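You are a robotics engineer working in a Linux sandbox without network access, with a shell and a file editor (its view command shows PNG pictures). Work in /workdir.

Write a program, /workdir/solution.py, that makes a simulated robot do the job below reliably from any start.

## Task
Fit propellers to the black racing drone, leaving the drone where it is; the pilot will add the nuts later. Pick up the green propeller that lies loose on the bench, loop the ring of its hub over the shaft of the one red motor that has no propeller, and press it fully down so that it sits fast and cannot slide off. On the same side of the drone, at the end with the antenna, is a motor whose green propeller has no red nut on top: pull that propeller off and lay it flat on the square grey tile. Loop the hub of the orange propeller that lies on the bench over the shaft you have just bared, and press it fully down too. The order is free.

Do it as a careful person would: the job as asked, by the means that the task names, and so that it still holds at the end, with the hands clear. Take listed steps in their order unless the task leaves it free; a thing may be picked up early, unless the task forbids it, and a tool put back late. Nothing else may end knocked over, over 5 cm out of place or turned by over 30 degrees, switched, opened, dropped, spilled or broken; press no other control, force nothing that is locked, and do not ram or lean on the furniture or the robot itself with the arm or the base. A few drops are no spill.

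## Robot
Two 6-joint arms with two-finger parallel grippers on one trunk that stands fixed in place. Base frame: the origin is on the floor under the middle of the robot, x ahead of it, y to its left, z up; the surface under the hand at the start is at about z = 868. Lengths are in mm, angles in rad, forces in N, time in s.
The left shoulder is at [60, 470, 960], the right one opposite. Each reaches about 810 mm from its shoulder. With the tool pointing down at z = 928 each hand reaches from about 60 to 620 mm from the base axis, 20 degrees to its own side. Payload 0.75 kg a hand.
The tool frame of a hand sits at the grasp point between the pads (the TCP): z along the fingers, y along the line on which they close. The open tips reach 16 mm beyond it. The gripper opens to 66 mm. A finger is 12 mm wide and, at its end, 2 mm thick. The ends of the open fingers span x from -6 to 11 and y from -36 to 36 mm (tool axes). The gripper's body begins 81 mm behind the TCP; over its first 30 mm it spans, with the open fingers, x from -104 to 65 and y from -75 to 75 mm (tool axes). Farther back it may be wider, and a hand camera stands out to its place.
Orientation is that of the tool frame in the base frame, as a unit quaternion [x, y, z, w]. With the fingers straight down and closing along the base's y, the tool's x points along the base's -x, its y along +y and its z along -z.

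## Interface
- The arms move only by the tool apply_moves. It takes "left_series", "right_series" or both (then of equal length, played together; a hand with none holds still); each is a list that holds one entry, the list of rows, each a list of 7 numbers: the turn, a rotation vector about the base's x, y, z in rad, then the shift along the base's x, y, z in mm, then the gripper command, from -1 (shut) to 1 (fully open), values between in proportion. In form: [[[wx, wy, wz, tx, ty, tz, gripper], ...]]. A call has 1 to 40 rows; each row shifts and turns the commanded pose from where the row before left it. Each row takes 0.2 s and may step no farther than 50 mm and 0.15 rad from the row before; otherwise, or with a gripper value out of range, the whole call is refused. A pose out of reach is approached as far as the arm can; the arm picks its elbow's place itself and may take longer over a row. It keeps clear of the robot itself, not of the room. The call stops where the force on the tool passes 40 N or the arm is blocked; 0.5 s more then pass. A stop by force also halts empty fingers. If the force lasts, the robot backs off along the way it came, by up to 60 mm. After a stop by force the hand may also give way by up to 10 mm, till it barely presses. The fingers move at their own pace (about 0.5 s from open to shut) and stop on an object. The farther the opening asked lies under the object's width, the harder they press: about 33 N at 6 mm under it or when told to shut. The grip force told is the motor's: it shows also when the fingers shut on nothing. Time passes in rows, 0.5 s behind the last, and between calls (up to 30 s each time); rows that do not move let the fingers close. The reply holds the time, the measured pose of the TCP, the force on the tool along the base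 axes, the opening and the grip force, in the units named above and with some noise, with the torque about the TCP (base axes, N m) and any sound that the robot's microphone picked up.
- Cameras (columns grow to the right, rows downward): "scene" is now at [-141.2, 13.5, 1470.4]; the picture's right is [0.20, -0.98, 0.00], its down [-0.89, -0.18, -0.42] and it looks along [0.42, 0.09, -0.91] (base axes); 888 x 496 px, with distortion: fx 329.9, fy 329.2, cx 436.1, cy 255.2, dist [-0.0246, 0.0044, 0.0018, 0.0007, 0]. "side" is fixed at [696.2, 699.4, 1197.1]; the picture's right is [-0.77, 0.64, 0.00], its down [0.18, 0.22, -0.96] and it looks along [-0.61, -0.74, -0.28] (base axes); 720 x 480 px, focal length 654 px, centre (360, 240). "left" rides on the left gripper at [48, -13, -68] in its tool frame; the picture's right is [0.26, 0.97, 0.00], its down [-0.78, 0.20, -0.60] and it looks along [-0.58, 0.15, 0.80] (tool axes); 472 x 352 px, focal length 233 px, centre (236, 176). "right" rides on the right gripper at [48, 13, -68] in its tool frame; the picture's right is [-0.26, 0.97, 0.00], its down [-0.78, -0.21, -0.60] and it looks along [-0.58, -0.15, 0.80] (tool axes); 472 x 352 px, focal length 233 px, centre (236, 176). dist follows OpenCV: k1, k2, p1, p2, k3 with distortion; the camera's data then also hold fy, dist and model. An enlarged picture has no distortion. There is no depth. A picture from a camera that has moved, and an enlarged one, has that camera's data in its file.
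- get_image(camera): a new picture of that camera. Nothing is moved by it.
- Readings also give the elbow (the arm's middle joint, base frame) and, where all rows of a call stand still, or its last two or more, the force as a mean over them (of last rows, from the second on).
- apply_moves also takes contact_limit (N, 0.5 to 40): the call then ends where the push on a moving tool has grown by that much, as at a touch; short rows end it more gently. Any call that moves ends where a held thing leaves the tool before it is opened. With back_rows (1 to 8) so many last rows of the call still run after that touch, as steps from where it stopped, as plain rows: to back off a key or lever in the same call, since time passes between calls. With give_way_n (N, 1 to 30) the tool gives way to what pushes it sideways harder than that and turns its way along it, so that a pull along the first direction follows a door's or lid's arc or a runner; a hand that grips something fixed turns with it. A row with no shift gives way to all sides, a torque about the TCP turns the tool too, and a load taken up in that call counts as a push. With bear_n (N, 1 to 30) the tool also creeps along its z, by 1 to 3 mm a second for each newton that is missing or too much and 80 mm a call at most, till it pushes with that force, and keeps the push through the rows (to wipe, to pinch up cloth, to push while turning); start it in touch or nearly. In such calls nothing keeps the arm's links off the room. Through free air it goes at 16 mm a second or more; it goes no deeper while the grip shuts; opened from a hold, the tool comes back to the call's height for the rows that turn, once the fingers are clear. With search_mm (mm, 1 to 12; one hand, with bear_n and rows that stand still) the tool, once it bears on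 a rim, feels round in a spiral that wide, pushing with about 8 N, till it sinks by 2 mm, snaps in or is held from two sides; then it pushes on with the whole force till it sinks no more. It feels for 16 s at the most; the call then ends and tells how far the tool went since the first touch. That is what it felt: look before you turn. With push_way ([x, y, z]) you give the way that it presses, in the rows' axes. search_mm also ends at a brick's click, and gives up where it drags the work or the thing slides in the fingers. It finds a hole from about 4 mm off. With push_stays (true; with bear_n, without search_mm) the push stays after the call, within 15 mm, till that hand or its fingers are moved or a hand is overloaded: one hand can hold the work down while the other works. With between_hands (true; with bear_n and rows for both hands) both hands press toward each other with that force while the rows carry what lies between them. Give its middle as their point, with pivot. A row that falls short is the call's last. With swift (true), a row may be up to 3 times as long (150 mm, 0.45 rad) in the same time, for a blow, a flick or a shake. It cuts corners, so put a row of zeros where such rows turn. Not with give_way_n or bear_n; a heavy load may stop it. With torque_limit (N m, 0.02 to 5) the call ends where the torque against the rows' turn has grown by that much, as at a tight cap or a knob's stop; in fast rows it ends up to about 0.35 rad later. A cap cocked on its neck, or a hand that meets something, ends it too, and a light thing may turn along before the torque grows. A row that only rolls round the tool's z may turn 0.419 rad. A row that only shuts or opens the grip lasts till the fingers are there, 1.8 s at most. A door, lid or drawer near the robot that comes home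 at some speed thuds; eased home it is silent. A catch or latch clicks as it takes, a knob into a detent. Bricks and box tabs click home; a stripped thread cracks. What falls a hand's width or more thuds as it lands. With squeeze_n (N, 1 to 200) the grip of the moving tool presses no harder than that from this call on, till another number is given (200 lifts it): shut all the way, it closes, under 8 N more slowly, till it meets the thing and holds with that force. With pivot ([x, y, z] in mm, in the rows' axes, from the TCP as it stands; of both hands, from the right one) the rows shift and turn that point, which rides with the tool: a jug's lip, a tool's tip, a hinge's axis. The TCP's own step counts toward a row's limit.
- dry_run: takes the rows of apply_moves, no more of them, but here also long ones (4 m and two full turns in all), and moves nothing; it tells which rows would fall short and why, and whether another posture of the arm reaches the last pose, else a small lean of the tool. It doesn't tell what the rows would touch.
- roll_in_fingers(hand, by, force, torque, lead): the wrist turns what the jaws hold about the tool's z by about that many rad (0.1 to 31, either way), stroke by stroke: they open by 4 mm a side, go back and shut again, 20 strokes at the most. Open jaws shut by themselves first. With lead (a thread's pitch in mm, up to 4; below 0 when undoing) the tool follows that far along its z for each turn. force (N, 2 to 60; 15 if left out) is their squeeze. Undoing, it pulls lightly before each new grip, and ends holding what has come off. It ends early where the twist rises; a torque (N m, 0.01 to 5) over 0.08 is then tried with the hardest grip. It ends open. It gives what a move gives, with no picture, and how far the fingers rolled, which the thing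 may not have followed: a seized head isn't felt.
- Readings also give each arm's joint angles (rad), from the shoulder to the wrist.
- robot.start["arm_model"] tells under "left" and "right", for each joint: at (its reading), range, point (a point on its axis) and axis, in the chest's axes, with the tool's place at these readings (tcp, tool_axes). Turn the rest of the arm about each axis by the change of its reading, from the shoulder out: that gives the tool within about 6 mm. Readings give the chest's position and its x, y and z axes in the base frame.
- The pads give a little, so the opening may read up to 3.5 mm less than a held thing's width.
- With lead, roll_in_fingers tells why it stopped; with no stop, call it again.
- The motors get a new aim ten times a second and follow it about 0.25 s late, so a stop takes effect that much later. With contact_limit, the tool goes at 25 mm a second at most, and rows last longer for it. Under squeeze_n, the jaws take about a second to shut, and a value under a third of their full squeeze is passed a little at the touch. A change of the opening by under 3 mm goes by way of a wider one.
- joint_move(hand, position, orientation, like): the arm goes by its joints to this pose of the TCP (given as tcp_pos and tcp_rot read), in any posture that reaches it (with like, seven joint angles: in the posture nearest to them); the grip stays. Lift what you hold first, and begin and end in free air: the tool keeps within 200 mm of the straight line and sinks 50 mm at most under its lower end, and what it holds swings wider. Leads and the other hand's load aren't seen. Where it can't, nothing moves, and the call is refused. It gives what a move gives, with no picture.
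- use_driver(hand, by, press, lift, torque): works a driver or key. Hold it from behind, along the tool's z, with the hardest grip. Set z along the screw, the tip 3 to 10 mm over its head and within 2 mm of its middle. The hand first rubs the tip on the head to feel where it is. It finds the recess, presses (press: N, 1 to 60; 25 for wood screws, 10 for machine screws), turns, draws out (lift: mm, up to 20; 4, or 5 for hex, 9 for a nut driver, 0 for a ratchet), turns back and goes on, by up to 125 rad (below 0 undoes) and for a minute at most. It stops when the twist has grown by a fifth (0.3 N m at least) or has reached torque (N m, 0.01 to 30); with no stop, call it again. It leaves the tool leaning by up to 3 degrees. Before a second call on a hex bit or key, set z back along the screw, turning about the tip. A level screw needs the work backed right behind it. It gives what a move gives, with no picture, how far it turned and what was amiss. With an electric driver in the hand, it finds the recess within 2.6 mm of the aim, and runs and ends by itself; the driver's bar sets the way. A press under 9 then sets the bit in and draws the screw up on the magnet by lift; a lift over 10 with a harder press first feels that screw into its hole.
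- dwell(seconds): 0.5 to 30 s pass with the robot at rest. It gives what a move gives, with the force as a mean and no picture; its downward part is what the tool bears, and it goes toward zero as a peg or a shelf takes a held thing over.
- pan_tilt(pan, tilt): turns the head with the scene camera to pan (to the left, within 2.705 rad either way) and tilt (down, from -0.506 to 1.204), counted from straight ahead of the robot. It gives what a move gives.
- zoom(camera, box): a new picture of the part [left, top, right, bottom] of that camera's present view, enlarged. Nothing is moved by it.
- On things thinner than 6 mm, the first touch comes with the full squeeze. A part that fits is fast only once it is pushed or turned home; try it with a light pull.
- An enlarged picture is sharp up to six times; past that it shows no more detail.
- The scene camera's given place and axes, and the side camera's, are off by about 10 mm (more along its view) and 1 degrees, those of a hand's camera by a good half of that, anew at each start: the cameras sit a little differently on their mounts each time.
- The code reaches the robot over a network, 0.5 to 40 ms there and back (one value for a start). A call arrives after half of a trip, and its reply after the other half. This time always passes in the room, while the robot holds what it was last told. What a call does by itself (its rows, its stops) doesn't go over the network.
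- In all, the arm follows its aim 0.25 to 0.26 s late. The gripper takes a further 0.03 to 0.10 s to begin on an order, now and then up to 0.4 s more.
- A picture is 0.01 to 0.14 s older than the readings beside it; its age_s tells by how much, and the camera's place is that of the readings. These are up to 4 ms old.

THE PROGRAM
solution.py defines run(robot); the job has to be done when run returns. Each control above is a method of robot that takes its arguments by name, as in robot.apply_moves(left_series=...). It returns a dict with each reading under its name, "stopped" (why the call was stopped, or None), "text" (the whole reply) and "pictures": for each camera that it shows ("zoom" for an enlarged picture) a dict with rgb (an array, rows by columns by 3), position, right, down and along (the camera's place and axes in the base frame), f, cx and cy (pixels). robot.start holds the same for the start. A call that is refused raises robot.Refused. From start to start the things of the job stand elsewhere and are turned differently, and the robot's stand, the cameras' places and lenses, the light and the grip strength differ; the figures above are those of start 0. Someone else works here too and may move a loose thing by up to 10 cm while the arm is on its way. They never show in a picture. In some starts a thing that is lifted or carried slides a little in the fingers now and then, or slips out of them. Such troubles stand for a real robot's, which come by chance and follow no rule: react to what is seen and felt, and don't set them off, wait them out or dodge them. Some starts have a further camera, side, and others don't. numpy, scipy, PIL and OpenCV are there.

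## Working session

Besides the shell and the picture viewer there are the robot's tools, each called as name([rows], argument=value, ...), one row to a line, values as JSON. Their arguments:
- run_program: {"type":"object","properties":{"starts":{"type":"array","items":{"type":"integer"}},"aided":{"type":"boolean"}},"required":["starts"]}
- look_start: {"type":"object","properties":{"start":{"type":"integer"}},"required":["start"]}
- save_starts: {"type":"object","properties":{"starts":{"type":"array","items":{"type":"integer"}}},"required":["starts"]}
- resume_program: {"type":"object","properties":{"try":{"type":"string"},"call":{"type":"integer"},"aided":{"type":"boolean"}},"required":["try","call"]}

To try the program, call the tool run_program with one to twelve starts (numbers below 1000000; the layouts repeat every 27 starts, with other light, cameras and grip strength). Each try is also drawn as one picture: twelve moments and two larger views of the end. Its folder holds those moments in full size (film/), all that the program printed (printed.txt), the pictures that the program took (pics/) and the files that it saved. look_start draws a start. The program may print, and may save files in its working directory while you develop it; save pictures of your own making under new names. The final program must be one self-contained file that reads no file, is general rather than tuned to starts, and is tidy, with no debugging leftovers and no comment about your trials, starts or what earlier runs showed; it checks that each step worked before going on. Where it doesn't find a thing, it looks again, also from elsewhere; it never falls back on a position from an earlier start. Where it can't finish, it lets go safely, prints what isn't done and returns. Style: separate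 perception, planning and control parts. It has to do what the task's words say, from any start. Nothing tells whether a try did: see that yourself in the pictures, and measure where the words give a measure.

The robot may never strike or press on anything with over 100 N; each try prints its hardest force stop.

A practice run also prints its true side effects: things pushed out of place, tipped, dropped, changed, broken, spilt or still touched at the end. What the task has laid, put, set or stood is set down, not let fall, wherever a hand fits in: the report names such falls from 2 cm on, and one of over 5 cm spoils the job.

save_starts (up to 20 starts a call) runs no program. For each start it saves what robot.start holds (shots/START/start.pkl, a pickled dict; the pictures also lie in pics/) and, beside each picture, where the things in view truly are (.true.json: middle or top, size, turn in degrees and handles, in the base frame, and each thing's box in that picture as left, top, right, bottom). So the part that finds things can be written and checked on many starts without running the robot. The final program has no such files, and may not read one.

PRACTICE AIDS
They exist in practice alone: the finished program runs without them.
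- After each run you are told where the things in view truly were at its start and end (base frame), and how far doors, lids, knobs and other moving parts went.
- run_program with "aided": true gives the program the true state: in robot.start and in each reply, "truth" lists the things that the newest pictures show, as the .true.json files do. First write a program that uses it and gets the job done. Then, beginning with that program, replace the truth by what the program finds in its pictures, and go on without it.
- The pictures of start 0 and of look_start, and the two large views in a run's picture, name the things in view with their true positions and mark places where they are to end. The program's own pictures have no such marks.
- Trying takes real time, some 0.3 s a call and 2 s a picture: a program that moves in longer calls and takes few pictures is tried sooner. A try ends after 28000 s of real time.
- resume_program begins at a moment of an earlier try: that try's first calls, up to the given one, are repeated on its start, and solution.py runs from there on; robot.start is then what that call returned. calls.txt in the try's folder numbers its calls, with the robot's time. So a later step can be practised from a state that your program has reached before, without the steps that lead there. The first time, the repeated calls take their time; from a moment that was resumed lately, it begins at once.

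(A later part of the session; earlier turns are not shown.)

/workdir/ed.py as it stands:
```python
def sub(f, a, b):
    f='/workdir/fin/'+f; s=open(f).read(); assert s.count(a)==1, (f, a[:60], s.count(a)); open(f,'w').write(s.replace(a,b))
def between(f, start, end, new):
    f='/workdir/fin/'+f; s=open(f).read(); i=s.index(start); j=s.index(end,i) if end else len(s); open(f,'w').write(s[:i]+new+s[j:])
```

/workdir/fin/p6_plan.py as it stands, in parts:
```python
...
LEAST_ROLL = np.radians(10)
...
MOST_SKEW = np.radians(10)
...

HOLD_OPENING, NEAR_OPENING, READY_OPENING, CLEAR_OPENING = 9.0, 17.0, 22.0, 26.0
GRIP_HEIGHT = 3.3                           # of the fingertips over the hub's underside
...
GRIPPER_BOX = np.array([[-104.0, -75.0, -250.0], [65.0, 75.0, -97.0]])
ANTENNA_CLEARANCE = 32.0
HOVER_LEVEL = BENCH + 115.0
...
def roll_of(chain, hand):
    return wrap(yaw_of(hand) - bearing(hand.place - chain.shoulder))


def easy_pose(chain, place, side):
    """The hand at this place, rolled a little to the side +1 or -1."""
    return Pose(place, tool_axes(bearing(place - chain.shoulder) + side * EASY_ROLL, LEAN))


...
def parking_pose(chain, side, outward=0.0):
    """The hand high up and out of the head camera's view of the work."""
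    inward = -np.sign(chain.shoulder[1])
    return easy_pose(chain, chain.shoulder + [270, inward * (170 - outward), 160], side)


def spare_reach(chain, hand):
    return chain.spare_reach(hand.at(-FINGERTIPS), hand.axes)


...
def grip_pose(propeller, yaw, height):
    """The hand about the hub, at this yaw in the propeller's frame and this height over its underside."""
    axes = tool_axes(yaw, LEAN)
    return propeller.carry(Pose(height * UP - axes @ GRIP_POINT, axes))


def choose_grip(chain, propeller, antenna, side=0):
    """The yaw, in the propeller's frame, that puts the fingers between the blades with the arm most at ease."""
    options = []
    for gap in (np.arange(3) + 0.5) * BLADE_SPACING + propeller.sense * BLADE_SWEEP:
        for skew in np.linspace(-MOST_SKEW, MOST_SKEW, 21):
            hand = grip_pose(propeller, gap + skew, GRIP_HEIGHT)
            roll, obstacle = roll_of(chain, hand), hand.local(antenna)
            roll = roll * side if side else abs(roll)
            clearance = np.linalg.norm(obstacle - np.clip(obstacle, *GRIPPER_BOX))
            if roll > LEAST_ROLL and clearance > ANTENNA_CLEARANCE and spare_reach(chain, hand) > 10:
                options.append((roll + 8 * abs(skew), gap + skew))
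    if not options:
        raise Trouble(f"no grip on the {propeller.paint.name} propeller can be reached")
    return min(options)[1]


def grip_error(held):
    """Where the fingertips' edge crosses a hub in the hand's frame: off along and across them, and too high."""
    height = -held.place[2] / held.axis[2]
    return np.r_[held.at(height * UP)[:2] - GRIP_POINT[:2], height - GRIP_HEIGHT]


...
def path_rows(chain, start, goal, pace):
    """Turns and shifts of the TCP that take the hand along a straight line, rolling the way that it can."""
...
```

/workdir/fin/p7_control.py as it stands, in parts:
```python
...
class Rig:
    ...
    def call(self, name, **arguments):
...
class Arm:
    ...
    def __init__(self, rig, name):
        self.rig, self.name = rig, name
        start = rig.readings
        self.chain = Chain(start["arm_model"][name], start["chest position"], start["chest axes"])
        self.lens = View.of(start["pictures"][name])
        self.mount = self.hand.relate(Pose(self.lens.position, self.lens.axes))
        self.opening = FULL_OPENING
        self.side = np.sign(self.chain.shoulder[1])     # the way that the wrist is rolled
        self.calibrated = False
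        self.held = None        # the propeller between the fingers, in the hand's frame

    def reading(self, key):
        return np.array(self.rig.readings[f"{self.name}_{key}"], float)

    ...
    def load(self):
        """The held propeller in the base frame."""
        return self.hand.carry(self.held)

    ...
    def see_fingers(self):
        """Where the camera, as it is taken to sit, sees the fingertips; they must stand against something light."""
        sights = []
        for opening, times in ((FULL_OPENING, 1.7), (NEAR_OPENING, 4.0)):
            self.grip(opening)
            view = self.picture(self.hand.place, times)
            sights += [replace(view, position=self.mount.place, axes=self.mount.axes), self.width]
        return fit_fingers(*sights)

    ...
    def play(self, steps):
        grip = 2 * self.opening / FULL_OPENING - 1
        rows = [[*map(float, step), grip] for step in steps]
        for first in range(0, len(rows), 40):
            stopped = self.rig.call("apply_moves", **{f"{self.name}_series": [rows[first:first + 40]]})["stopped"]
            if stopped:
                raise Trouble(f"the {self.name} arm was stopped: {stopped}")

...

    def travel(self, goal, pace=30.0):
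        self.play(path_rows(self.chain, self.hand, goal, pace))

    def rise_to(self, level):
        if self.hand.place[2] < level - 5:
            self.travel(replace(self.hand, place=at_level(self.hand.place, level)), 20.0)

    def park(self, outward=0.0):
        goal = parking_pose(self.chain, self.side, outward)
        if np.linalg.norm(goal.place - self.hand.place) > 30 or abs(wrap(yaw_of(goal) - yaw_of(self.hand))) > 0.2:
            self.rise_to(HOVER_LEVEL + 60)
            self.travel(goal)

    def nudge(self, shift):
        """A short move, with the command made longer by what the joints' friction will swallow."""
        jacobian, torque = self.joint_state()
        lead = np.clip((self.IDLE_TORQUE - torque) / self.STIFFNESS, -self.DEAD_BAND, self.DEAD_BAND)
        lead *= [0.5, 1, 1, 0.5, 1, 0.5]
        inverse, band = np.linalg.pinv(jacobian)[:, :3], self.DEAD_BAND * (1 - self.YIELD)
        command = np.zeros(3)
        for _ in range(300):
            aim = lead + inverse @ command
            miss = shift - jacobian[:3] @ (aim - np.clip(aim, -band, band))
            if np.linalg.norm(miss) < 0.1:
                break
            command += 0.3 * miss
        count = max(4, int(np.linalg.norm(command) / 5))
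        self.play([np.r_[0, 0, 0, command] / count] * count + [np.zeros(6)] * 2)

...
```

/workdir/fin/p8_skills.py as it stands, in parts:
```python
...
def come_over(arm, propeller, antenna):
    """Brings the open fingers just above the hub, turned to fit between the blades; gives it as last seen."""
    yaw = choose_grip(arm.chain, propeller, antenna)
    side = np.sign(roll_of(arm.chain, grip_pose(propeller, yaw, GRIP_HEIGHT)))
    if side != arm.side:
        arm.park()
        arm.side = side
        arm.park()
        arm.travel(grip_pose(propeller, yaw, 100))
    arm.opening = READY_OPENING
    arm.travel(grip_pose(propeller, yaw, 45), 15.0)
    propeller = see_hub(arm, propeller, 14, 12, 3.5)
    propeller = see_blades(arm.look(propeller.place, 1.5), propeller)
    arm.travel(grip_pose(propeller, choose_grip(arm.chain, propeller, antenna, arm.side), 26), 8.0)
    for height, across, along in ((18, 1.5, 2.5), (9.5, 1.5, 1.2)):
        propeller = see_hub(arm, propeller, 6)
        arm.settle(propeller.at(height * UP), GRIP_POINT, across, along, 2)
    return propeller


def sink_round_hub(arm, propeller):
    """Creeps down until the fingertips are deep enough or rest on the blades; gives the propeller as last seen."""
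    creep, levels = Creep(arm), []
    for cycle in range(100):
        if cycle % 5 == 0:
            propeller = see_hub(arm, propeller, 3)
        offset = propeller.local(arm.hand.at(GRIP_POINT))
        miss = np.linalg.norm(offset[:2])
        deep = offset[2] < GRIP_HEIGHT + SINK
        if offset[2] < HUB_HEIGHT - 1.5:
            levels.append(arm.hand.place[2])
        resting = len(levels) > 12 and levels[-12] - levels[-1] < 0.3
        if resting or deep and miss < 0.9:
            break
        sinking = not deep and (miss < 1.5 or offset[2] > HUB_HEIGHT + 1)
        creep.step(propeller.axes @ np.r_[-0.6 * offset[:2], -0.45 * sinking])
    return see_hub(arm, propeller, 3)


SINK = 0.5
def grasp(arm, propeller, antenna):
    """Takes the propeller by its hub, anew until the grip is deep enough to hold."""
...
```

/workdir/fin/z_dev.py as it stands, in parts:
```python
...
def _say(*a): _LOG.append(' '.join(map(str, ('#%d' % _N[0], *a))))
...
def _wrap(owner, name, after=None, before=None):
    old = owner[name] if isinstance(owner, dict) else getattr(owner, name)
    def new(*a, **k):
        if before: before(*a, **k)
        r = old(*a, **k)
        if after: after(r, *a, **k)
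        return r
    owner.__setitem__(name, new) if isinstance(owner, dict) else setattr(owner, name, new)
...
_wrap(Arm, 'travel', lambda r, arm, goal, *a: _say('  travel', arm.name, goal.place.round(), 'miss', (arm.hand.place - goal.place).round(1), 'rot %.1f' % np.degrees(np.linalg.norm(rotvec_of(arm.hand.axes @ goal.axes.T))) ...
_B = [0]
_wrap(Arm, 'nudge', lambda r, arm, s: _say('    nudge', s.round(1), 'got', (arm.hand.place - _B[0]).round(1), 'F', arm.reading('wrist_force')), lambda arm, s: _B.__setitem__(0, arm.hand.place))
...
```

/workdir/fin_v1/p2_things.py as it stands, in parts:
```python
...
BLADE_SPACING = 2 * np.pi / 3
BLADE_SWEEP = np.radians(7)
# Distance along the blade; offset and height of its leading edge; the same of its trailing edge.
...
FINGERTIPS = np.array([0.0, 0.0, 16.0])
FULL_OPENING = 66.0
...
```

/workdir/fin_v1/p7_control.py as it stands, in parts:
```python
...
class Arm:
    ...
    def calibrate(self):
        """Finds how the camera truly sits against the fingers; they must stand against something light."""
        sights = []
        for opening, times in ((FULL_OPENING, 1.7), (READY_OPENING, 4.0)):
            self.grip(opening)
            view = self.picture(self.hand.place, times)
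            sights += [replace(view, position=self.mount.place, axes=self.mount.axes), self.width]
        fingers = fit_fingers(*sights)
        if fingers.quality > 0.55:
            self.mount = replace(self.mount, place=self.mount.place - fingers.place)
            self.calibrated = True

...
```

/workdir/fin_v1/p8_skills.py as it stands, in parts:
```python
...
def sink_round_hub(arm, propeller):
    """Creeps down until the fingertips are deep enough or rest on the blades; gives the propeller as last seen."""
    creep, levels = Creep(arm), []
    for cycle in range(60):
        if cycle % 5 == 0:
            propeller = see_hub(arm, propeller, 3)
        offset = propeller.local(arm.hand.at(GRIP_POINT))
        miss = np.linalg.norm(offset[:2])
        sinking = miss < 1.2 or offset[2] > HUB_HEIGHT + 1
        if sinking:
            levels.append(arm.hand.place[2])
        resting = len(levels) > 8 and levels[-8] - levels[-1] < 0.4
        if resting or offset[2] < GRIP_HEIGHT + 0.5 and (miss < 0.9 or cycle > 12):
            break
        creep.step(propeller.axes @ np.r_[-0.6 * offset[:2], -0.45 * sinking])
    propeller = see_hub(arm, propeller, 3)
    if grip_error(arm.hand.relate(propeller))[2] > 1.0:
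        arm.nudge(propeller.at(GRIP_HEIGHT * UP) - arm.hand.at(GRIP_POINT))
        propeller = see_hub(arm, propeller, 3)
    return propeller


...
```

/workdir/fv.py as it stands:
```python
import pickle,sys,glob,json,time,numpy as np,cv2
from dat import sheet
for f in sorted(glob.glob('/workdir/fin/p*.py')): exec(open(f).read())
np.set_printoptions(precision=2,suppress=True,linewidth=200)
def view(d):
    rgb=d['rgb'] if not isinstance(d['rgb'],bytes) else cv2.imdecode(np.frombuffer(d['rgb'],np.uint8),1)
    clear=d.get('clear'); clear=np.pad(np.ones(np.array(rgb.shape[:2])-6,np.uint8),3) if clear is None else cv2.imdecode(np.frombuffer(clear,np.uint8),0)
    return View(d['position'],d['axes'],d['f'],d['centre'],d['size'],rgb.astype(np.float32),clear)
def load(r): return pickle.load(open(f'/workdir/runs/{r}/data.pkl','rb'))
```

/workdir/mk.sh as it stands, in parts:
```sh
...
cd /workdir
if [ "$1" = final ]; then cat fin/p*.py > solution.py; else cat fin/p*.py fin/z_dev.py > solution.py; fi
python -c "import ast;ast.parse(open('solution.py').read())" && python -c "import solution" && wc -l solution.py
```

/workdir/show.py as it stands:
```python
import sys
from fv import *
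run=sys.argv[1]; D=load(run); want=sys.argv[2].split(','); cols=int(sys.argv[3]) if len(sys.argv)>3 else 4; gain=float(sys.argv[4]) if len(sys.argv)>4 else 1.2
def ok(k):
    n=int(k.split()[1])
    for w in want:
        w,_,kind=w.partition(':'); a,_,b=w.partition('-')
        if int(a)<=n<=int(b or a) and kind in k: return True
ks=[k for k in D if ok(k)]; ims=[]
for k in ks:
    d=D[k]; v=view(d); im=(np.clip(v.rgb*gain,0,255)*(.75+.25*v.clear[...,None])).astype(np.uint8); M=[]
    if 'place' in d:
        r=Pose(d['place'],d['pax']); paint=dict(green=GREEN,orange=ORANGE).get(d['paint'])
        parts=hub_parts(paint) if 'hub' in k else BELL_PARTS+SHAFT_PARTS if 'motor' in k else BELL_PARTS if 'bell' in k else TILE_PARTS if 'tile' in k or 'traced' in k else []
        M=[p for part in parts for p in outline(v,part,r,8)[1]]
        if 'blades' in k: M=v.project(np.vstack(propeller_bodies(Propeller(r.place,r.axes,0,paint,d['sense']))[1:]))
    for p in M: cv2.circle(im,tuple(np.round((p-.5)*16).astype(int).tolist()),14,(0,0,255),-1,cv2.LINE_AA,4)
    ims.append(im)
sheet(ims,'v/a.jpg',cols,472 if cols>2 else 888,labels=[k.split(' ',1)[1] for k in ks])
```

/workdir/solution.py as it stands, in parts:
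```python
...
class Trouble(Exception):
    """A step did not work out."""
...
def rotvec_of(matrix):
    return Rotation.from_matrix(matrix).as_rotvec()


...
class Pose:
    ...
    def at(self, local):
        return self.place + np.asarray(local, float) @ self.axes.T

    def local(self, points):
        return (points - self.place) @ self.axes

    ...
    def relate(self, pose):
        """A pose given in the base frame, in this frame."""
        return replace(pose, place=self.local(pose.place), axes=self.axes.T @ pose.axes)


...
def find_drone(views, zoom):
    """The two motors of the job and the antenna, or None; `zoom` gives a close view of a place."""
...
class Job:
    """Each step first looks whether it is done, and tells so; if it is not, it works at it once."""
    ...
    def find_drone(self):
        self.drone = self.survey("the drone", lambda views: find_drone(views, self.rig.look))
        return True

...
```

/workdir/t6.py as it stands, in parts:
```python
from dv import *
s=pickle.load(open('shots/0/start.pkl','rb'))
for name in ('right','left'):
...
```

run_program(starts=[0,1,5])

```text
start 0: the program ran to its end; ended at 1508 s after 863 calls; force stops 0; side effects: none; picture: runs/028_start0/film.png
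truly, at the start (base frame, mm): front left motor middle [183.0, 89.0, 889.0], turned to -0.0 degrees (shut 0.0, open 360.0); rear left propeller middle [310.0, -25.0, 901.0], turned -90.0 degrees; fireproof tile middle [299.0, 375.0, 871.0], turned -90.0 degrees; rear left motor middle [298.0, -30.0, 889.0], turned to -0.0 degrees (shut 0.0, open 360.0); drone antenna middle [404.0, 41.0, 940.0], turned -135.0 degrees; racing drone middle [321.0, 99.0, 887.0], turned -135.0 degrees; drone battery socket middle [396.0, 11.0, 889.0], turned to -0.0 degrees (shut 0.0, open 25.0); front right propeller nut middle [357.0, 244.0, 905.0], turned -85.0 degrees; front right propeller middle [350.0, 255.0, 899.0], turned -85.0 degrees; rear right propeller nut middle [448.0, 112.0, 908.0], turned -90.0 degrees; front right motor middle [345.0, 239.0, 890.0], turned to -0.0 degrees (shut 0.0, open 360.0); rear right propeller middle [447.0, 98.0, 901.0], turned -90.0 degrees; front left propeller middle [305.0, -172.0, 873.0], turned -30.0 degrees; rear right motor middle [448.0, 112.0, 889.0], turned to -0.0 degrees (shut 0.0, open 360.0); anticlockwise spare propeller middle [339.0, -285.0, 873.0], turned -90.0 degrees; plywood strip middle [452.0, -133.0, 877.0], turned -117.0 degrees
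truly, at the end (base frame, mm): front left motor middle [183.0, 89.0, 889.0], turned to -0.0 degrees (shut 0.0, open 360.0); rear left propeller middle [310.0, -25.0, 901.0], turned -90.0 degrees; fireproof tile middle [299.0, 375.0, 871.0], turned -90.0 degrees; rear left motor middle [298.0, -30.0, 889.0], turned to -0.0 degrees (shut 0.0, open 360.0); front right propeller nut middle [357.0, 244.0, 905.0], turned -85.0 degrees; anticlockwise spare propeller middle [357.0, -278.0, 873.0], turned -99.0 degrees; front right propeller middle [350.0, 255.0, 899.0], turned -85.0 degrees; front right motor middle [345.0, 239.0, 890.0], turned to -0.0 degrees (shut 0.0, open 360.0); front left propeller middle [307.0, -170.0, 873.0], turned -25.0 degrees; tape measure middle [504.0, -196.0, 881.0], turned -114.0 degrees; plywood strip middle [452.0, -133.0, 877.0], turned -117.0 degrees; tape measure hook middle [517.0, -216.0, 881.0], slid to -0.0 (shut 0.0, open 50.0); pencil middle [420.0, 460.0, 872.0], turned -30.0 degrees; rear right propeller nut middle [448.0, 112.0, 908.0], turned -90.0 degrees; racing drone middle [321.0, 99.0, 887.0], turned -135.0 degrees; rear right propeller middle [447.0, 98.0, 901.0], turned -90.0 degrees
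truly, parts that move: front left motor turns from 0 (shut) to 360 (open) degrees: -0 at the start, -0 to -0 on the way, -0 at the end; rear left motor turns from 0 (shut) to 360 (open) degrees: -0 at the start, -0 to -0 on the way, -0 at the end; drone battery socket turns from 0 (shut) to 25 (open) degrees: -0 at the start, -0 to -0 on the way, -0 at the end; front right motor turns from 0 (shut) to 360 (open) degrees: -0 at the start, -0 to -0 on the way, -0 at the end; rear right motor turns from 0 (shut) to 360 (open) degrees: -0 at the start, -0 to -0 on the way, -0 at the end; tape measure hook slides from 0 (shut) to 50 (open) mm: -0 at the start, -0 to -0 on the way, -0 at the end
o D [ 0.  -0.1  0.5] [ 1.1 -0.   0.8] 12.3 17.7
o E [0.3 0.4 0.5] [ 1.5 -0.   1.1] 12.3 17.8
o F [-0.1 -0.1  1. ] [ 0.7 -0.2  1.2] 12.0 17.5
o G [0.2 0.6 1. ] [ 1.3 -0.   1.4] 12.0 18.4
o H [ 0.2 -0.2  0.6] [ 1.6 -0.   0.9] 12.3 18.1
o D [-0.  -0.2  0.7] [ 0.9 -0.   1. ] 12.3 17.8
o E [-0.1 -0.1  0.5] [ 1.3 -0.2  0.9] 12.3 18.4
o F [0.1 0.1 1.3] [ 0.8 -0.1  2. ] 11.8 16.2
o G [-0.2  0.2  0.4] [ 1.8 -0.2  1.2] 12.3 17.3
o H [ 0.1 -0.1  0.6] [1.5 0.1 0.6] 12.3 17.3
g D [ 0.1 -0.1  0.7] [ 1.2 -0.1  1. ] 12.3 18.2
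g E [-0.1 -0.1  0.5] [ 1.1 -0.1  1. ] 12.3 18.1
F the green hub is not where it was
t was")
<run_path>.Trouble: the green hub is not where it was

During handling of the above exception, another exception occurred:

Traceback (most recent call last):
  File "solution.py", line 1580, in run
    try: _run(robot)
         ~~~~^^^^^^^
  File "solution.py", line 1603, in _exp
    print(mode, t); release(arm); p = find_propeller(arm, p, False)
                                      ~~~~~~~~~~~~~~^^^^^^^^^^^^^^^
  File "solution.py", line 1534, in new
    r = old(*a, **k)
  File "solution.py", line 1109, in find_propeller
    raise Trouble(f"the {arm.name} camera does not find the {guess.paint.name} propeller")
<run_path>.Trouble: the right camera does not find the green propeller

END t=1508 calls 863 cpu 55
#853 TROUBLE the green hub is not where it was; #863 TROUBLE the right camera does not find the green propeller

start 1: the program ran to its end; ended at 1778 s after 1032 calls; force stops 0; side effects: none; picture: runs/028_start1/film.png
truly, at the start (base frame, mm): front left motor middle [233.0, 139.0, 889.0], turned to -0.0 degrees (shut 0.0, open 360.0); rear left propeller middle [360.0, 25.0, 901.0], turned -90.0 degrees; fireproof tile middle [349.0, 425.0, 871.0], turned -90.0 degrees; rear left motor middle [348.0, 20.0, 889.0], turned to -0.0 degrees (shut 0.0, open 360.0); racing drone middle [371.0, 149.0, 887.0], turned -135.0 degrees; drone antenna middle [454.0, 91.0, 940.0], turned -135.0 degrees; front right propeller nut middle [407.0, 294.0, 905.0], turned -85.0 degrees; front left propeller middle [355.0, -122.0, 873.0], turned -30.0 degrees; front right propeller middle [400.0, 305.0, 899.0], turned -85.0 degrees; front right motor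 middle [395.0, 289.0, 890.0], turned to -0.0 degrees (shut 0.0, open 360.0); rear right propeller nut middle [498.0, 162.0, 908.0], turned -90.0 degrees; rear right propeller middle [497.0, 148.0, 901.0], turned -90.0 degrees; drone battery socket middle [446.0, 61.0, 889.0], turned to -0.0 degrees (shut 0.0, open 25.0); rear right motor middle [498.0, 162.0, 889.0], turned to -0.0 degrees (shut 0.0, open 360.0); anticlockwise spare propeller middle [389.0, -235.0, 873.0], turned -90.0 degrees; plywood strip middle [502.0, -83.0, 877.0], turned -117.0 degrees
truly, at the end (base frame, mm): front left motor middle [233.0, 139.0, 889.0], turned to -0.0 degrees (shut 0.0, open 360.0); rear left propeller middle [360.0, 25.0, 901.0], turned -90.0 degrees; fireproof tile middle [349.0, 425.0, 871.0], turned -90.0 degrees; rear left motor middle [348.0, 20.0, 889.0], turned to -0.0 degrees (shut 0.0, open 360.0); front left propeller middle [361.0, -114.0, 873.0], turned -12.0 degrees; anticlockwise spare propeller middle [412.0, -228.0, 873.0], turned -121.0 degrees; plywood strip middle [502.0, -83.0, 877.0], turned -117.0 degrees; tape measure middle [554.0, -146.0, 881.0], turned -114.0 degrees; drone battery socket middle [446.0, 61.0, 889.0], turned to -0.0 degrees (shut 0.0, open 25.0); front right propeller nut middle [407.0, 294.0, 905.0], turned -85.0 degrees; front right propeller middle [400.0, 305.0, 899.0], turned -85.0 degrees; drone antenna middle [454.0, 91.0, 940.0], turned -135.0 degrees; front right motor middle [395.0, 289.0, 890.0], turned to -0.0 degrees (shut 0.0, open 360.0); masking tape roll middle [605.0, -78.0, 884.0], turned -90.0 degrees; racing drone middle [371.0, 149.0, 887.0], turned -135.0 degrees; rear right propeller nut middle [498.0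, 162.0, 908.0], turned -90.0 degrees
truly, parts that move: front left motor turns from 0 (shut) to 360 (open) degrees: -0 at the start, -0 to -0 on the way, -0 at the end; rear left motor turns from 0 (shut) to 360 (open) degrees: -0 at the start, -0 to -0 on the way, -0 at the end; front right motor turns from 0 (shut) to 360 (open) degrees: -0 at the start, -0 to -0 on the way, -0 at the end; drone battery socket turns from 0 (shut) to 25 (open) degrees: -0 at the start, -0 to -0 on the way, -0 at the end; rear right motor turns from 0 (shut) to 360 (open) degrees: -0 at the start, -0 to -0 on the way, -0 at the end; tape measure hook slides from 0 (shut) to 50 (open) mm: -0 at the start, -0 to -0 on the way, -0 at the end
o D [-0.2 -0.3  0.3] [2.  0.2 0.9] 12.3 15.7
o E [ 0.1 -0.   0.2] [2.3 0.2 1.3] 12.3 15.7
F the orange propeller has left the fingers
o G [ 0.   0.1 -0. ] [2.  0.2 1.3] 12.3 15.6
o H [ 0.3  0.1 -0.2] [2.5 0.2 1.2] 12.3 14.1
o D [ 0.1 -0.1  0.6] [1.2 0.2 1.1] 12.3 15.5
o E [-0.1  0.2  0.2] [2.4 0.2 1. ] 12.3 14.3
o F [ 0.1 -0.   0.9] [ 1.7 -0.   2.1] 11.5 14.5
o G [ 0.1  0.4 -0.2] [1.7 0.2 0.7] 12.3 15.4
o H [-0.1  0.3 -0.2] [2.3 0.2 1. ] 12.3 14.7
g D [ 0.1 -0.1  0.5] [0.7 0.1 0.7] 12.3 14.6
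g E [-0.1  0.2 -0.1] [1.5 0.1 1.3] 12.3 15.6
g F [ 0.2 -0.3  0. ] [0.3 0.1 0.4] 12.0 13.4
g G [0.6 0.4 0.8] [1.6 0.1 1.4] 12.3 15.3
g H [-0.4 -0.  -0.2] [1.3 0.2 0.3] 12.3 16.9
END t=1778 calls 1032 cpu 64
#330 TROUBLE the orange propeller has left the fingers

start 5: the program ran to its end; ended at 1414 s after 820 calls; force stops 0; side effects: none; picture: runs/028_start5/film.png
truly, at the start (base frame, mm): front left motor middle [233.0, 139.0, 889.0], turned to -0.0 degrees (shut 0.0, open 360.0); rear left propeller middle [360.0, 25.0, 901.0], turned -90.0 degrees; fireproof tile middle [349.0, 425.0, 871.0], turned -90.0 degrees; rear left motor middle [348.0, 20.0, 889.0], turned to -0.0 degrees (shut 0.0, open 360.0); front right propeller nut middle [407.0, 294.0, 905.0], turned -85.0 degrees; front right propeller middle [400.0, 305.0, 899.0], turned -85.0 degrees; front right motor middle [395.0, 289.0, 890.0], turned to -0.0 degrees (shut 0.0, open 360.0); racing drone middle [371.0, 149.0, 887.0], turned -135.0 degrees; front left propeller middle [355.0, -122.0, 873.0], turned -30.0 degrees; drone antenna middle [454.0, 90.0, 940.0], turned -135.0 degrees; rear right propeller nut middle [498.0, 162.0, 908.0], turned -90.0 degrees; rear right propeller middle [497.0, 147.0, 901.0], turned -90.0 degrees; rear right motor middle [498.0, 162.0, 889.0], turned to -0.0 degrees (shut 0.0, open 360.0); drone battery socket middle [446.0, 61.0, 889.0], turned to -0.0 degrees (shut 0.0, open 25.0); anticlockwise spare propeller middle [389.0, -235.0, 873.0], turned -90.0 degrees; tape wad middle [535.0, 201.0, 871.0], turned -90.0 degrees
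truly, at the end (base frame, mm): front left motor middle [233.0, 139.0, 889.0], turned to -0.0 degrees (shut 0.0, open 360.0); rear left propeller middle [360.0, 25.0, 901.0], turned -90.0 degrees; fireproof tile middle [349.0, 425.0, 871.0], turned -90.0 degrees; rear left motor middle [348.0, 20.0, 889.0], turned to -0.0 degrees (shut 0.0, open 360.0); front right propeller nut middle [407.0, 294.0, 905.0], turned -85.0 degrees; front right propeller middle [400.0, 305.0, 899.0], turned -85.0 degrees; front right motor middle [395.0, 289.0, 890.0], turned to -0.0 degrees (shut 0.0, open 360.0); anticlockwise spare propeller middle [410.0, -232.0, 873.0], turned -90.0 degrees; front left propeller middle [358.0, -121.0, 873.0], turned -26.0 degrees; racing drone middle [371.0, 149.0, 887.0], turned -135.0 degrees; drone antenna middle [454.0, 90.0, 940.0], turned -135.0 degrees; rear right propeller nut middle [498.0, 162.0, 908.0], turned -90.0 degrees; rear right propeller middle [497.0, 147.0, 901.0], turned -90.0 degrees; rear right motor middle [498.0, 162.0, 889.0], turned to -0.0 degrees (shut 0.0, open 360.0); tape measure middle [554.0, -146.0, 881.0], turned -114.0 degrees; tape measure hook middle [567.0, -166.0, 881.0], slid to -0.0 (shut 0.0, open 50.0)
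truly, parts that move: front left motor turns from 0 (shut) to 360 (open) degrees: -0 at the start, -0 to -0 on the way, -0 at the end; rear left motor turns from 0 (shut) to 360 (open) degrees: -0 at the start, -0 to -0 on the way, -0 at the end; front right motor turns from 0 (shut) to 360 (open) degrees: -0 at the start, -0 to -0 on the way, -0 at the end; rear right motor turns from 0 (shut) to 360 (open) degrees: -0 at the start, -0 to -0 on the way, -0 at the end; drone battery socket turns from 0 (shut) to 25 (open) degrees: -0 at the start, -0 to -0 on the way, -0 at the end; tape measure hook slides from 0 (shut) to 50 (open) mm: -0 at the start, -0 to -0 on the way, -0 at the end
o D [0.2 0.3 0.5] [ 1.8 -0.   1.5] 12.4 13.6
o E [-0.1 -0.1  0.7] [1.4 0.2 1.2] 12.6 13.1
o F [1.  0.5 1.5] [1.3 0.1 1.9] 12.2 13.7
o G [-0.   0.   0.3] [1.5 0.2 1.4] 12.4 13.3
o H [-0.1 -0.2  0.5] [2.2 0.1 1.8] 12.4 15.8
o D [-0.   0.2  0.7] [2.1 0.2 1.6] 12.4 14.7
o E [-0.1 -0.3  0.8] [0.3 0.2 0.9] 12.6 13.7
o F [0.7 0.8 1.5] [1.5 0.1 2. ] 12.4 14.1
o G [ 0.1 -0.   0.3] [0.9 0.2 1.1] 12.6 13.5
o H [0.8 0.2 0.2] [2.5 0.1 1.2] 12.4 15.6
g D [-0.   0.1  0.4] [1.  0.2 1.1] 12.4 13.8
g E [ 0.3 -0.1  0.2] [1.5 0.1 1.2] 12.4 13.3
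F the green hub is not where it was
t was")
<run_path>.Trouble: the green hub is not where it was

During handling of the above exception, another exception occurred:

Traceback (most recent call last):
  File "solution.py", line 1580, in run
    try: _run(robot)
         ~~~~^^^^^^^
  File "solution.py", line 1603, in _exp
    print(mode, t); release(arm); p = find_propeller(arm, p, False)
                                      ~~~~~~~~~~~~~~^^^^^^^^^^^^^^^
  File "solution.py", line 1534, in new
    r = old(*a, **k)
  File "solution.py", line 1109, in find_propeller
    raise Trouble(f"the {arm.name} camera does not find the {guess.paint.name} propeller")
<run_path>.Trouble: the right camera does not find the green propeller

END t=1414 calls 820 cpu 53
#810 TROUBLE the green hub is not where it was; #820 TROUBLE the right camera does not find the green propeller
```

```bash
cd /workdir; awk '{n=substr($1,2)+0} n>=844' runs/028_start0/log.txt | grep -v -e creep | cut -c1-130; python show.py 028_start0 "850-863" 4 1.2
```

```text
#844   grip 26.0 26.3 0.0
#845     nudge [1.  0.1 5.2] got [-0.9 -0.4  3. ] F [ 0.6 -0.9 -6.4]
#846     nudge [ 1.9  0.6 17.2] got [ 1.6  2.1 17.9] F [ 1.2  1.1 -9.4]
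#846   roll 56
#847   travel right [ 297. -174. 1043.] miss [ 3.6  3.7 -2.1] rot 0.2
#848   travel right [ 330. -300. 1120.] miss [0.8 2.8 4.9] rot 1.6
#850   travel right [ 330. -300. 1120.] miss [-1.7 -1.5 10.5] rot 153.0
#851   travel right [ 297. -174.  970.] miss [  30.9 -126.5  158.9] rot 152.2
#852   travel right [ 297. -174.  915.] miss [  31.  -123.5  206.2] rot 148.6
#853   hub [ 303.46 -197.48  881.69] tilt [0.1 0.5] q 0.00
#853 TROUBLE the green hub is not where it was
#853 FIND_PROPELLER t=1503
#854   travel right [ 284. -218.  983.] miss [ 43.  -77.9 135. ] rot 179.4
#855   props ['green', False] {} 
#856   travel right [ 291. -299.  983.] miss [ 34.7   1.4 131. ] rot 175.9
#857   props ['green', False] {} 
#858   travel right [ 274. -148.  983.] miss [  50.9 -148.1  125.9] rot 172.3
#859   props ['green', False] {} 
#860   travel right [ 351. -239.  983.] miss [-26.7 -56.4 121.8] rot 169.0
#861   props ['green', False] {} 
#862   travel right [ 217. -198.  983.] miss [102.6 -92.8 114.7] rot 161.8
#863   props ['green', False] {} 
#863 TROUBLE the right camera does not find the green propeller
```

View /workdir/v/a.jpg

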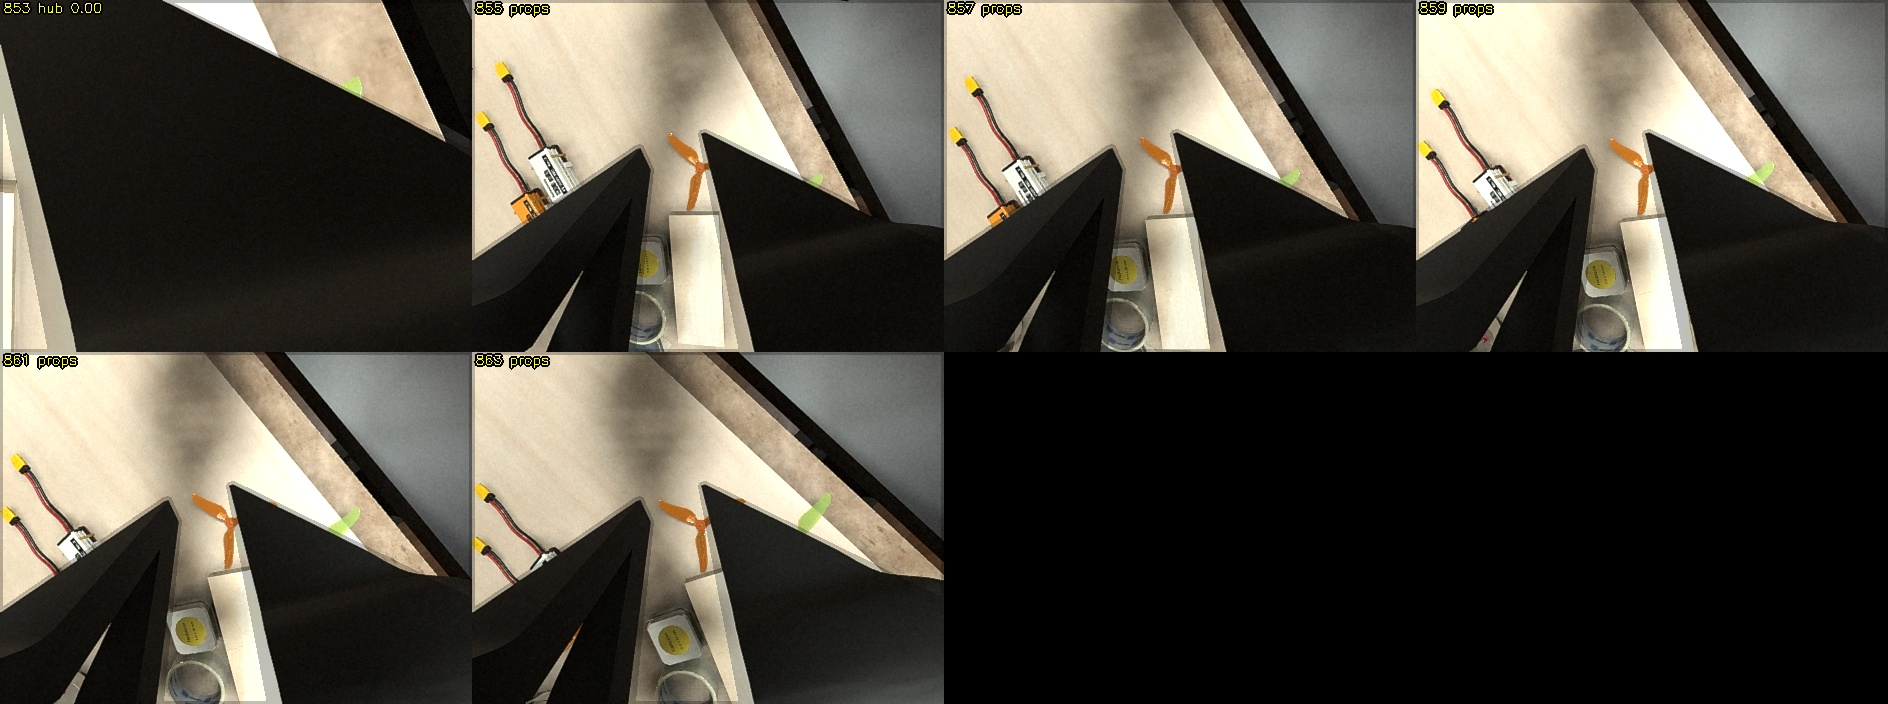

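```bash
cd /workdir && python - <<'EOF'
import pickle
s=pickle.load(open('shots/0/start.pkl','rb'))
print(s['arm_model']['left']['range'], s['arm_model']['right']['range'])
from ed import *
sub('p6_plan.py','HOLD_OPENING, NEAR_OPENING, READY_OPENING, CLEAR_OPENING = 9.0, 17.0, 22.0, 26.0','HOLD_OPENING, READY_OPENING, CLEAR_OPENING = 9.0, 17.0, 26.0')
sub('p7_control.py','(NEAR_OPENING, 4.0)','(READY_OPENING, 4.0)')
sub('p2_things.py','BLADE_SWEEP = np.radians(7)','BLADE_SWEEP = np.radians(6)')
f='p8_skills.py'
sub(f,'GRIP_HEIGHT + SINK','GRIP_HEIGHT + 0.5'); sub(f,'SINK = 0.5\n','')
between('p6_plan.py','def choose_grip','def grip_error','''def choose_grip(chain, propeller, antenna, side, switch):
    """The yaw, in the propeller's frame, that puts the fingers between the blades with the arm most at ease.

    A roll to the other side than `side` counts as `switch` more.
    """
    options = []
    for gap in (np.arange(3) + 0.5) * BLADE_SPACING + propeller.sense * BLADE_SWEEP:
        for skew in np.linspace(-MOST_SKEW, MOST_SKEW, 21):
            hand = grip_pose(propeller, gap + skew, GRIP_HEIGHT)
            roll, obstacle = roll_of(chain, hand), hand.local(antenna)
            clearance = np.linalg.norm(obstacle - np.clip(obstacle, *GRIPPER_BOX))
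            effort = abs(roll) + 8 * abs(skew) + (switch if roll * side < 0 else 0)
            if abs(roll) > LEAST_ROLL and clearance > ANTENNA_CLEARANCE and spare_reach(chain, hand) > 10:
                options.append((effort, gap + skew))
    effort, yaw = min(options, default=(np.inf, None))
    if effort == np.inf:
        raise Trouble(f"no grip on the {propeller.paint.name} propeller can be reached")
    return yaw


''')
sub(f,'yaw = choose_grip(arm.chain, propeller, antenna)','yaw = choose_grip(arm.chain, propeller, antenna, arm.side, 0.7)')
sub(f,'choose_grip(arm.chain, propeller, antenna, arm.side), 26)','choose_grip(arm.chain, propeller, antenna, arm.side, np.inf), 26)')
f='p7_control.py'
sub(f,'''        self.opening = FULL_OPENING
''','''        self.posture = [*self.reading("joint angles")[:-1].tolist(), 0.0]
        self.opening = FULL_OPENING
''')
between(f,'    def travel(','    def rise_to','''    def is_near(self, goal, length, angle):
        miss = goal.relate(self.hand)
        return np.linalg.norm(miss.place) < length and np.linalg.norm(rotvec_of(miss.axes)) < angle

    def travel(self, goal, pace=30.0):
        self.play(path_rows(self.chain, self.hand, goal, pace))
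        if not self.is_near(goal, 50.0, 0.25):
            raise Trouble(f"the {self.name} hand does not get where it should")

    def swing(self, goal):
        """Goes by the joints, which also takes the wrist the long way round; for free air only."""
        self.rig.call("joint_move", hand=self.name, position=goal.at(-FINGERTIPS).tolist(),
                      orientation=Rotation.from_matrix(goal.axes).as_quat().tolist(), like=self.posture)

''')
between(f,'    def park(','    def nudge','''    def park(self, outward=0.0):
        goal = parking_pose(self.chain, self.side, outward)
        if self.is_near(goal, 30.0, 0.2):
            return
        with contextlib.suppress(Trouble):
            self.rise_to(HOVER_LEVEL + 60)
            if self.side * roll_of(self.chain, self.hand) > -LEAST_ROLL:
                return self.travel(goal)
        if self.hand.place[2] < HOVER_LEVEL + 40:
            raise Trouble(f"the {self.name} hand does not get up from the work")
        self.swing(goal)

''')
sub('z_dev.py',"_B = [0]","_wrap(Arm, 'swing', lambda r, arm, goal: _say('  swing', arm.name, goal.place.round(), 'miss', (arm.hand.place - goal.place).round(1), 'rot %.1f' % np.degrees(np.linalg.norm(rotvec_of(arm.hand.axes @ goal.axes.T))), arm.reading('joint angles')))\n_B = [0]")
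EOF
cat > exp1.py <<'EOF'

def _exp(robot):
    job = Job(robot); job.find_drone()
    for arm in job.rig.arms:
        for k in range(2):
            arm.side = -arm.side; arm.park()
            arm.travel(easy_pose(arm.chain, np.array([330., 200 * np.sign(arm.chain.shoulder[1]), 1010]), arm.side))
            arm.park()
    print(*[l for l in _LOG if 'swing' in l or 'travel' in l], sep='\n')
_run = _exp
EOF
./mk.sh && cat exp1.py >> solution.py
```

```text
[[-3.05433, 3.05433], [-1.81514, 1.22173], [0.0, 0.0], [0.03491, 3.10669], [-3.05433, 3.05433], [-1.8326, 2.19911], [-3.05433, 3.05433]] [[-3.05433, 3.05433], [-1.81514, 1.22173], [0.0, 0.0], [0.03491, 3.10669], [-3.05433, 3.05433], [-1.8326, 2.19911], [-3.05433, 3.05433]]
1605 solution.py
```

run_program(starts=[0])

```text
start 0: the program ran to its end; ended at 47 s after 28 calls; force stops 0; side effects: none; picture: runs/029_start0/film.png
truly, at the start (base frame, mm): front left motor middle [183.0, 89.0, 889.0], turned to -0.0 degrees (shut 0.0, open 360.0); rear left propeller middle [310.0, -25.0, 901.0], turned -90.0 degrees; fireproof tile middle [299.0, 375.0, 871.0], turned -90.0 degrees; rear left motor middle [298.0, -30.0, 889.0], turned to -0.0 degrees (shut 0.0, open 360.0); drone antenna middle [404.0, 41.0, 940.0], turned -135.0 degrees; racing drone middle [321.0, 99.0, 887.0], turned -135.0 degrees; drone battery socket middle [396.0, 11.0, 889.0], turned to -0.0 degrees (shut 0.0, open 25.0); front right propeller nut middle [357.0, 244.0, 905.0], turned -85.0 degrees; front right propeller middle [350.0, 255.0, 899.0], turned -85.0 degrees; rear right propeller nut middle [448.0, 112.0, 908.0], turned -90.0 degrees; front right motor middle [345.0, 239.0, 890.0], turned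 to -0.0 degrees (shut 0.0, open 360.0); rear right propeller middle [447.0, 98.0, 901.0], turned -90.0 degrees; front left propeller middle [305.0, -172.0, 873.0], turned -30.0 degrees; rear right motor middle [448.0, 112.0, 889.0], turned to -0.0 degrees (shut 0.0, open 360.0); anticlockwise spare propeller middle [339.0, -285.0, 873.0], turned -90.0 degrees; plywood strip middle [452.0, -133.0, 877.0], turned -117.0 degrees
truly, at the end (base frame, mm): front left motor middle [183.0, 89.0, 889.0], turned to -0.0 degrees (shut 0.0, open 360.0); rear left propeller middle [310.0, -25.0, 901.0], turned -90.0 degrees; fireproof tile middle [299.0, 375.0, 871.0], turned -90.0 degrees; rear left motor middle [298.0, -30.0, 889.0], turned to -0.0 degrees (shut 0.0, open 360.0); front right propeller nut middle [357.0, 244.0, 905.0], turned -85.0 degrees; front right propeller middle [350.0, 255.0, 899.0], turned -85.0 degrees; front right motor middle [345.0, 239.0, 890.0], turned to -0.0 degrees (shut 0.0, open 360.0); anticlockwise spare propeller middle [339.0, -285.0, 873.0], turned -90.0 degrees; front left propeller middle [305.0, -172.0, 873.0], turned -30.0 degrees; rear right propeller nut middle [448.0, 112.0, 908.0], turned -90.0 degrees; pencil middle [420.0, 460.0, 872.0], turned -30.0 degrees; racing drone middle [321.0, 99.0, 887.0], turned -135.0 degrees; tape measure middle [504.0, -196.0, 881.0], turned -114.0 degrees; rear right propeller middle [447.0, 98.0, 901.0], turned -90.0 degrees; tape measure hook middle [517.0, -216.0, 881.0], slid to -0.0 (shut 0.0, open 50.0); plywood strip middle [452.0, -133.0, 877.0], turned -117.0 degrees
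truly, parts that move: front left motor turns from 0 (shut) to 360 (open) degrees: -0 at the start, -0 to -0 on the way, -0 at the end; rear left motor turns from 0 (shut) to 360 (open) degrees: -0 at the start, -0 to -0 on the way, -0 at the end; drone battery socket turns from 0 (shut) to 25 (open) degrees: -0 at the start, -0 to -0 on the way, -0 at the end; front right motor turns from 0 (shut) to 360 (open) degrees: -0 at the start, -0 to -0 on the way, -0 at the end; rear right motor turns from 0 (shut) to 360 (open) degrees: -0 at the start, -0 to -0 on the way, -0 at the end; tape measure hook slides from 0 (shut) to 50 (open) mm: -0 at the start, -0 to -0 on the way, -0 at the end
#1   swing left [ 330.  300. 1120.] miss [ 1.3 -2.7 -7.7] rot 1.5 [ 0.75 -0.41  0.    1.84 -0.28  1.3  -2.56]
#2   swing right [ 330. -300. 1120.] miss [ 0.9  3.  -8.1] rot 1.8 [ 0.75 -0.41  0.    1.84 -0.28  1.3  -2.55]
#13   swing left [ 330.  300. 1120.] miss [ 0.7 -0.3 -7.2] rot 1.3 [ 0.38 -0.42  0.    1.85  0.28  1.3   2.55]
#14   travel left [ 330.  200. 1010.] miss [0.1 1.8 8.3] rot 1.3
#15   travel left [ 330.  202. 1043.] miss [ -2.2   0.3 -13.3] rot 1.4
#16   travel left [ 330.  300. 1120.] miss [ 3.8 -2.5 -1.1] rot 0.6
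#17   swing left [ 330.  300. 1120.] miss [ 1.7 -1.9 -7.5] rot 1.4 [ 0.75 -0.42  0.    1.84 -0.29  1.3  -2.55]
#18   travel left [ 330.  200. 1010.] miss [-1.6  4.2  6.6] rot 1.1
#19   travel left [ 328.  204. 1043.] miss [ -0.9   0.5 -12.6] rot 1.3
#20   travel left [ 330.  300. 1120.] miss [ 1.7 -4.2  0.5] rot 0.4
#21   swing right [ 330. -300. 1120.] miss [ 1.7  0.8 -8.6] rot 1.6 [ 0.38 -0.42  0.    1.85  0.28  1.3   2.55]
#22   travel right [ 330. -200. 1010.] miss [-0.6 -2.6  8.2] rot 1.2
#23   travel right [ 329. -203. 1043.] miss [-0.7  0.6 -9.8] rot 1.1
#24   travel right [ 330. -300. 1120.] miss [ 0.6  3.6 -1.6] rot 0.5
#25   swing right [ 330. -300. 1120.] miss [ 0.7  0.2 -3.5] rot 0.8 [ 0.74 -0.43  0.    1.84 -0.28  1.29 -2.56]
#26   travel right [ 330. -200. 1010.] miss [-0.7 -3.   3.3] rot 0.2
#27   travel right [ 329. -203. 1043.] miss [ -0.1   0.5 -11.1] rot 1.3
#28   travel right [ 330. -300. 1120.] miss [ 1.3  5.9 -1.3] rot 0.7
END t=47 calls 28 cpu 3
```

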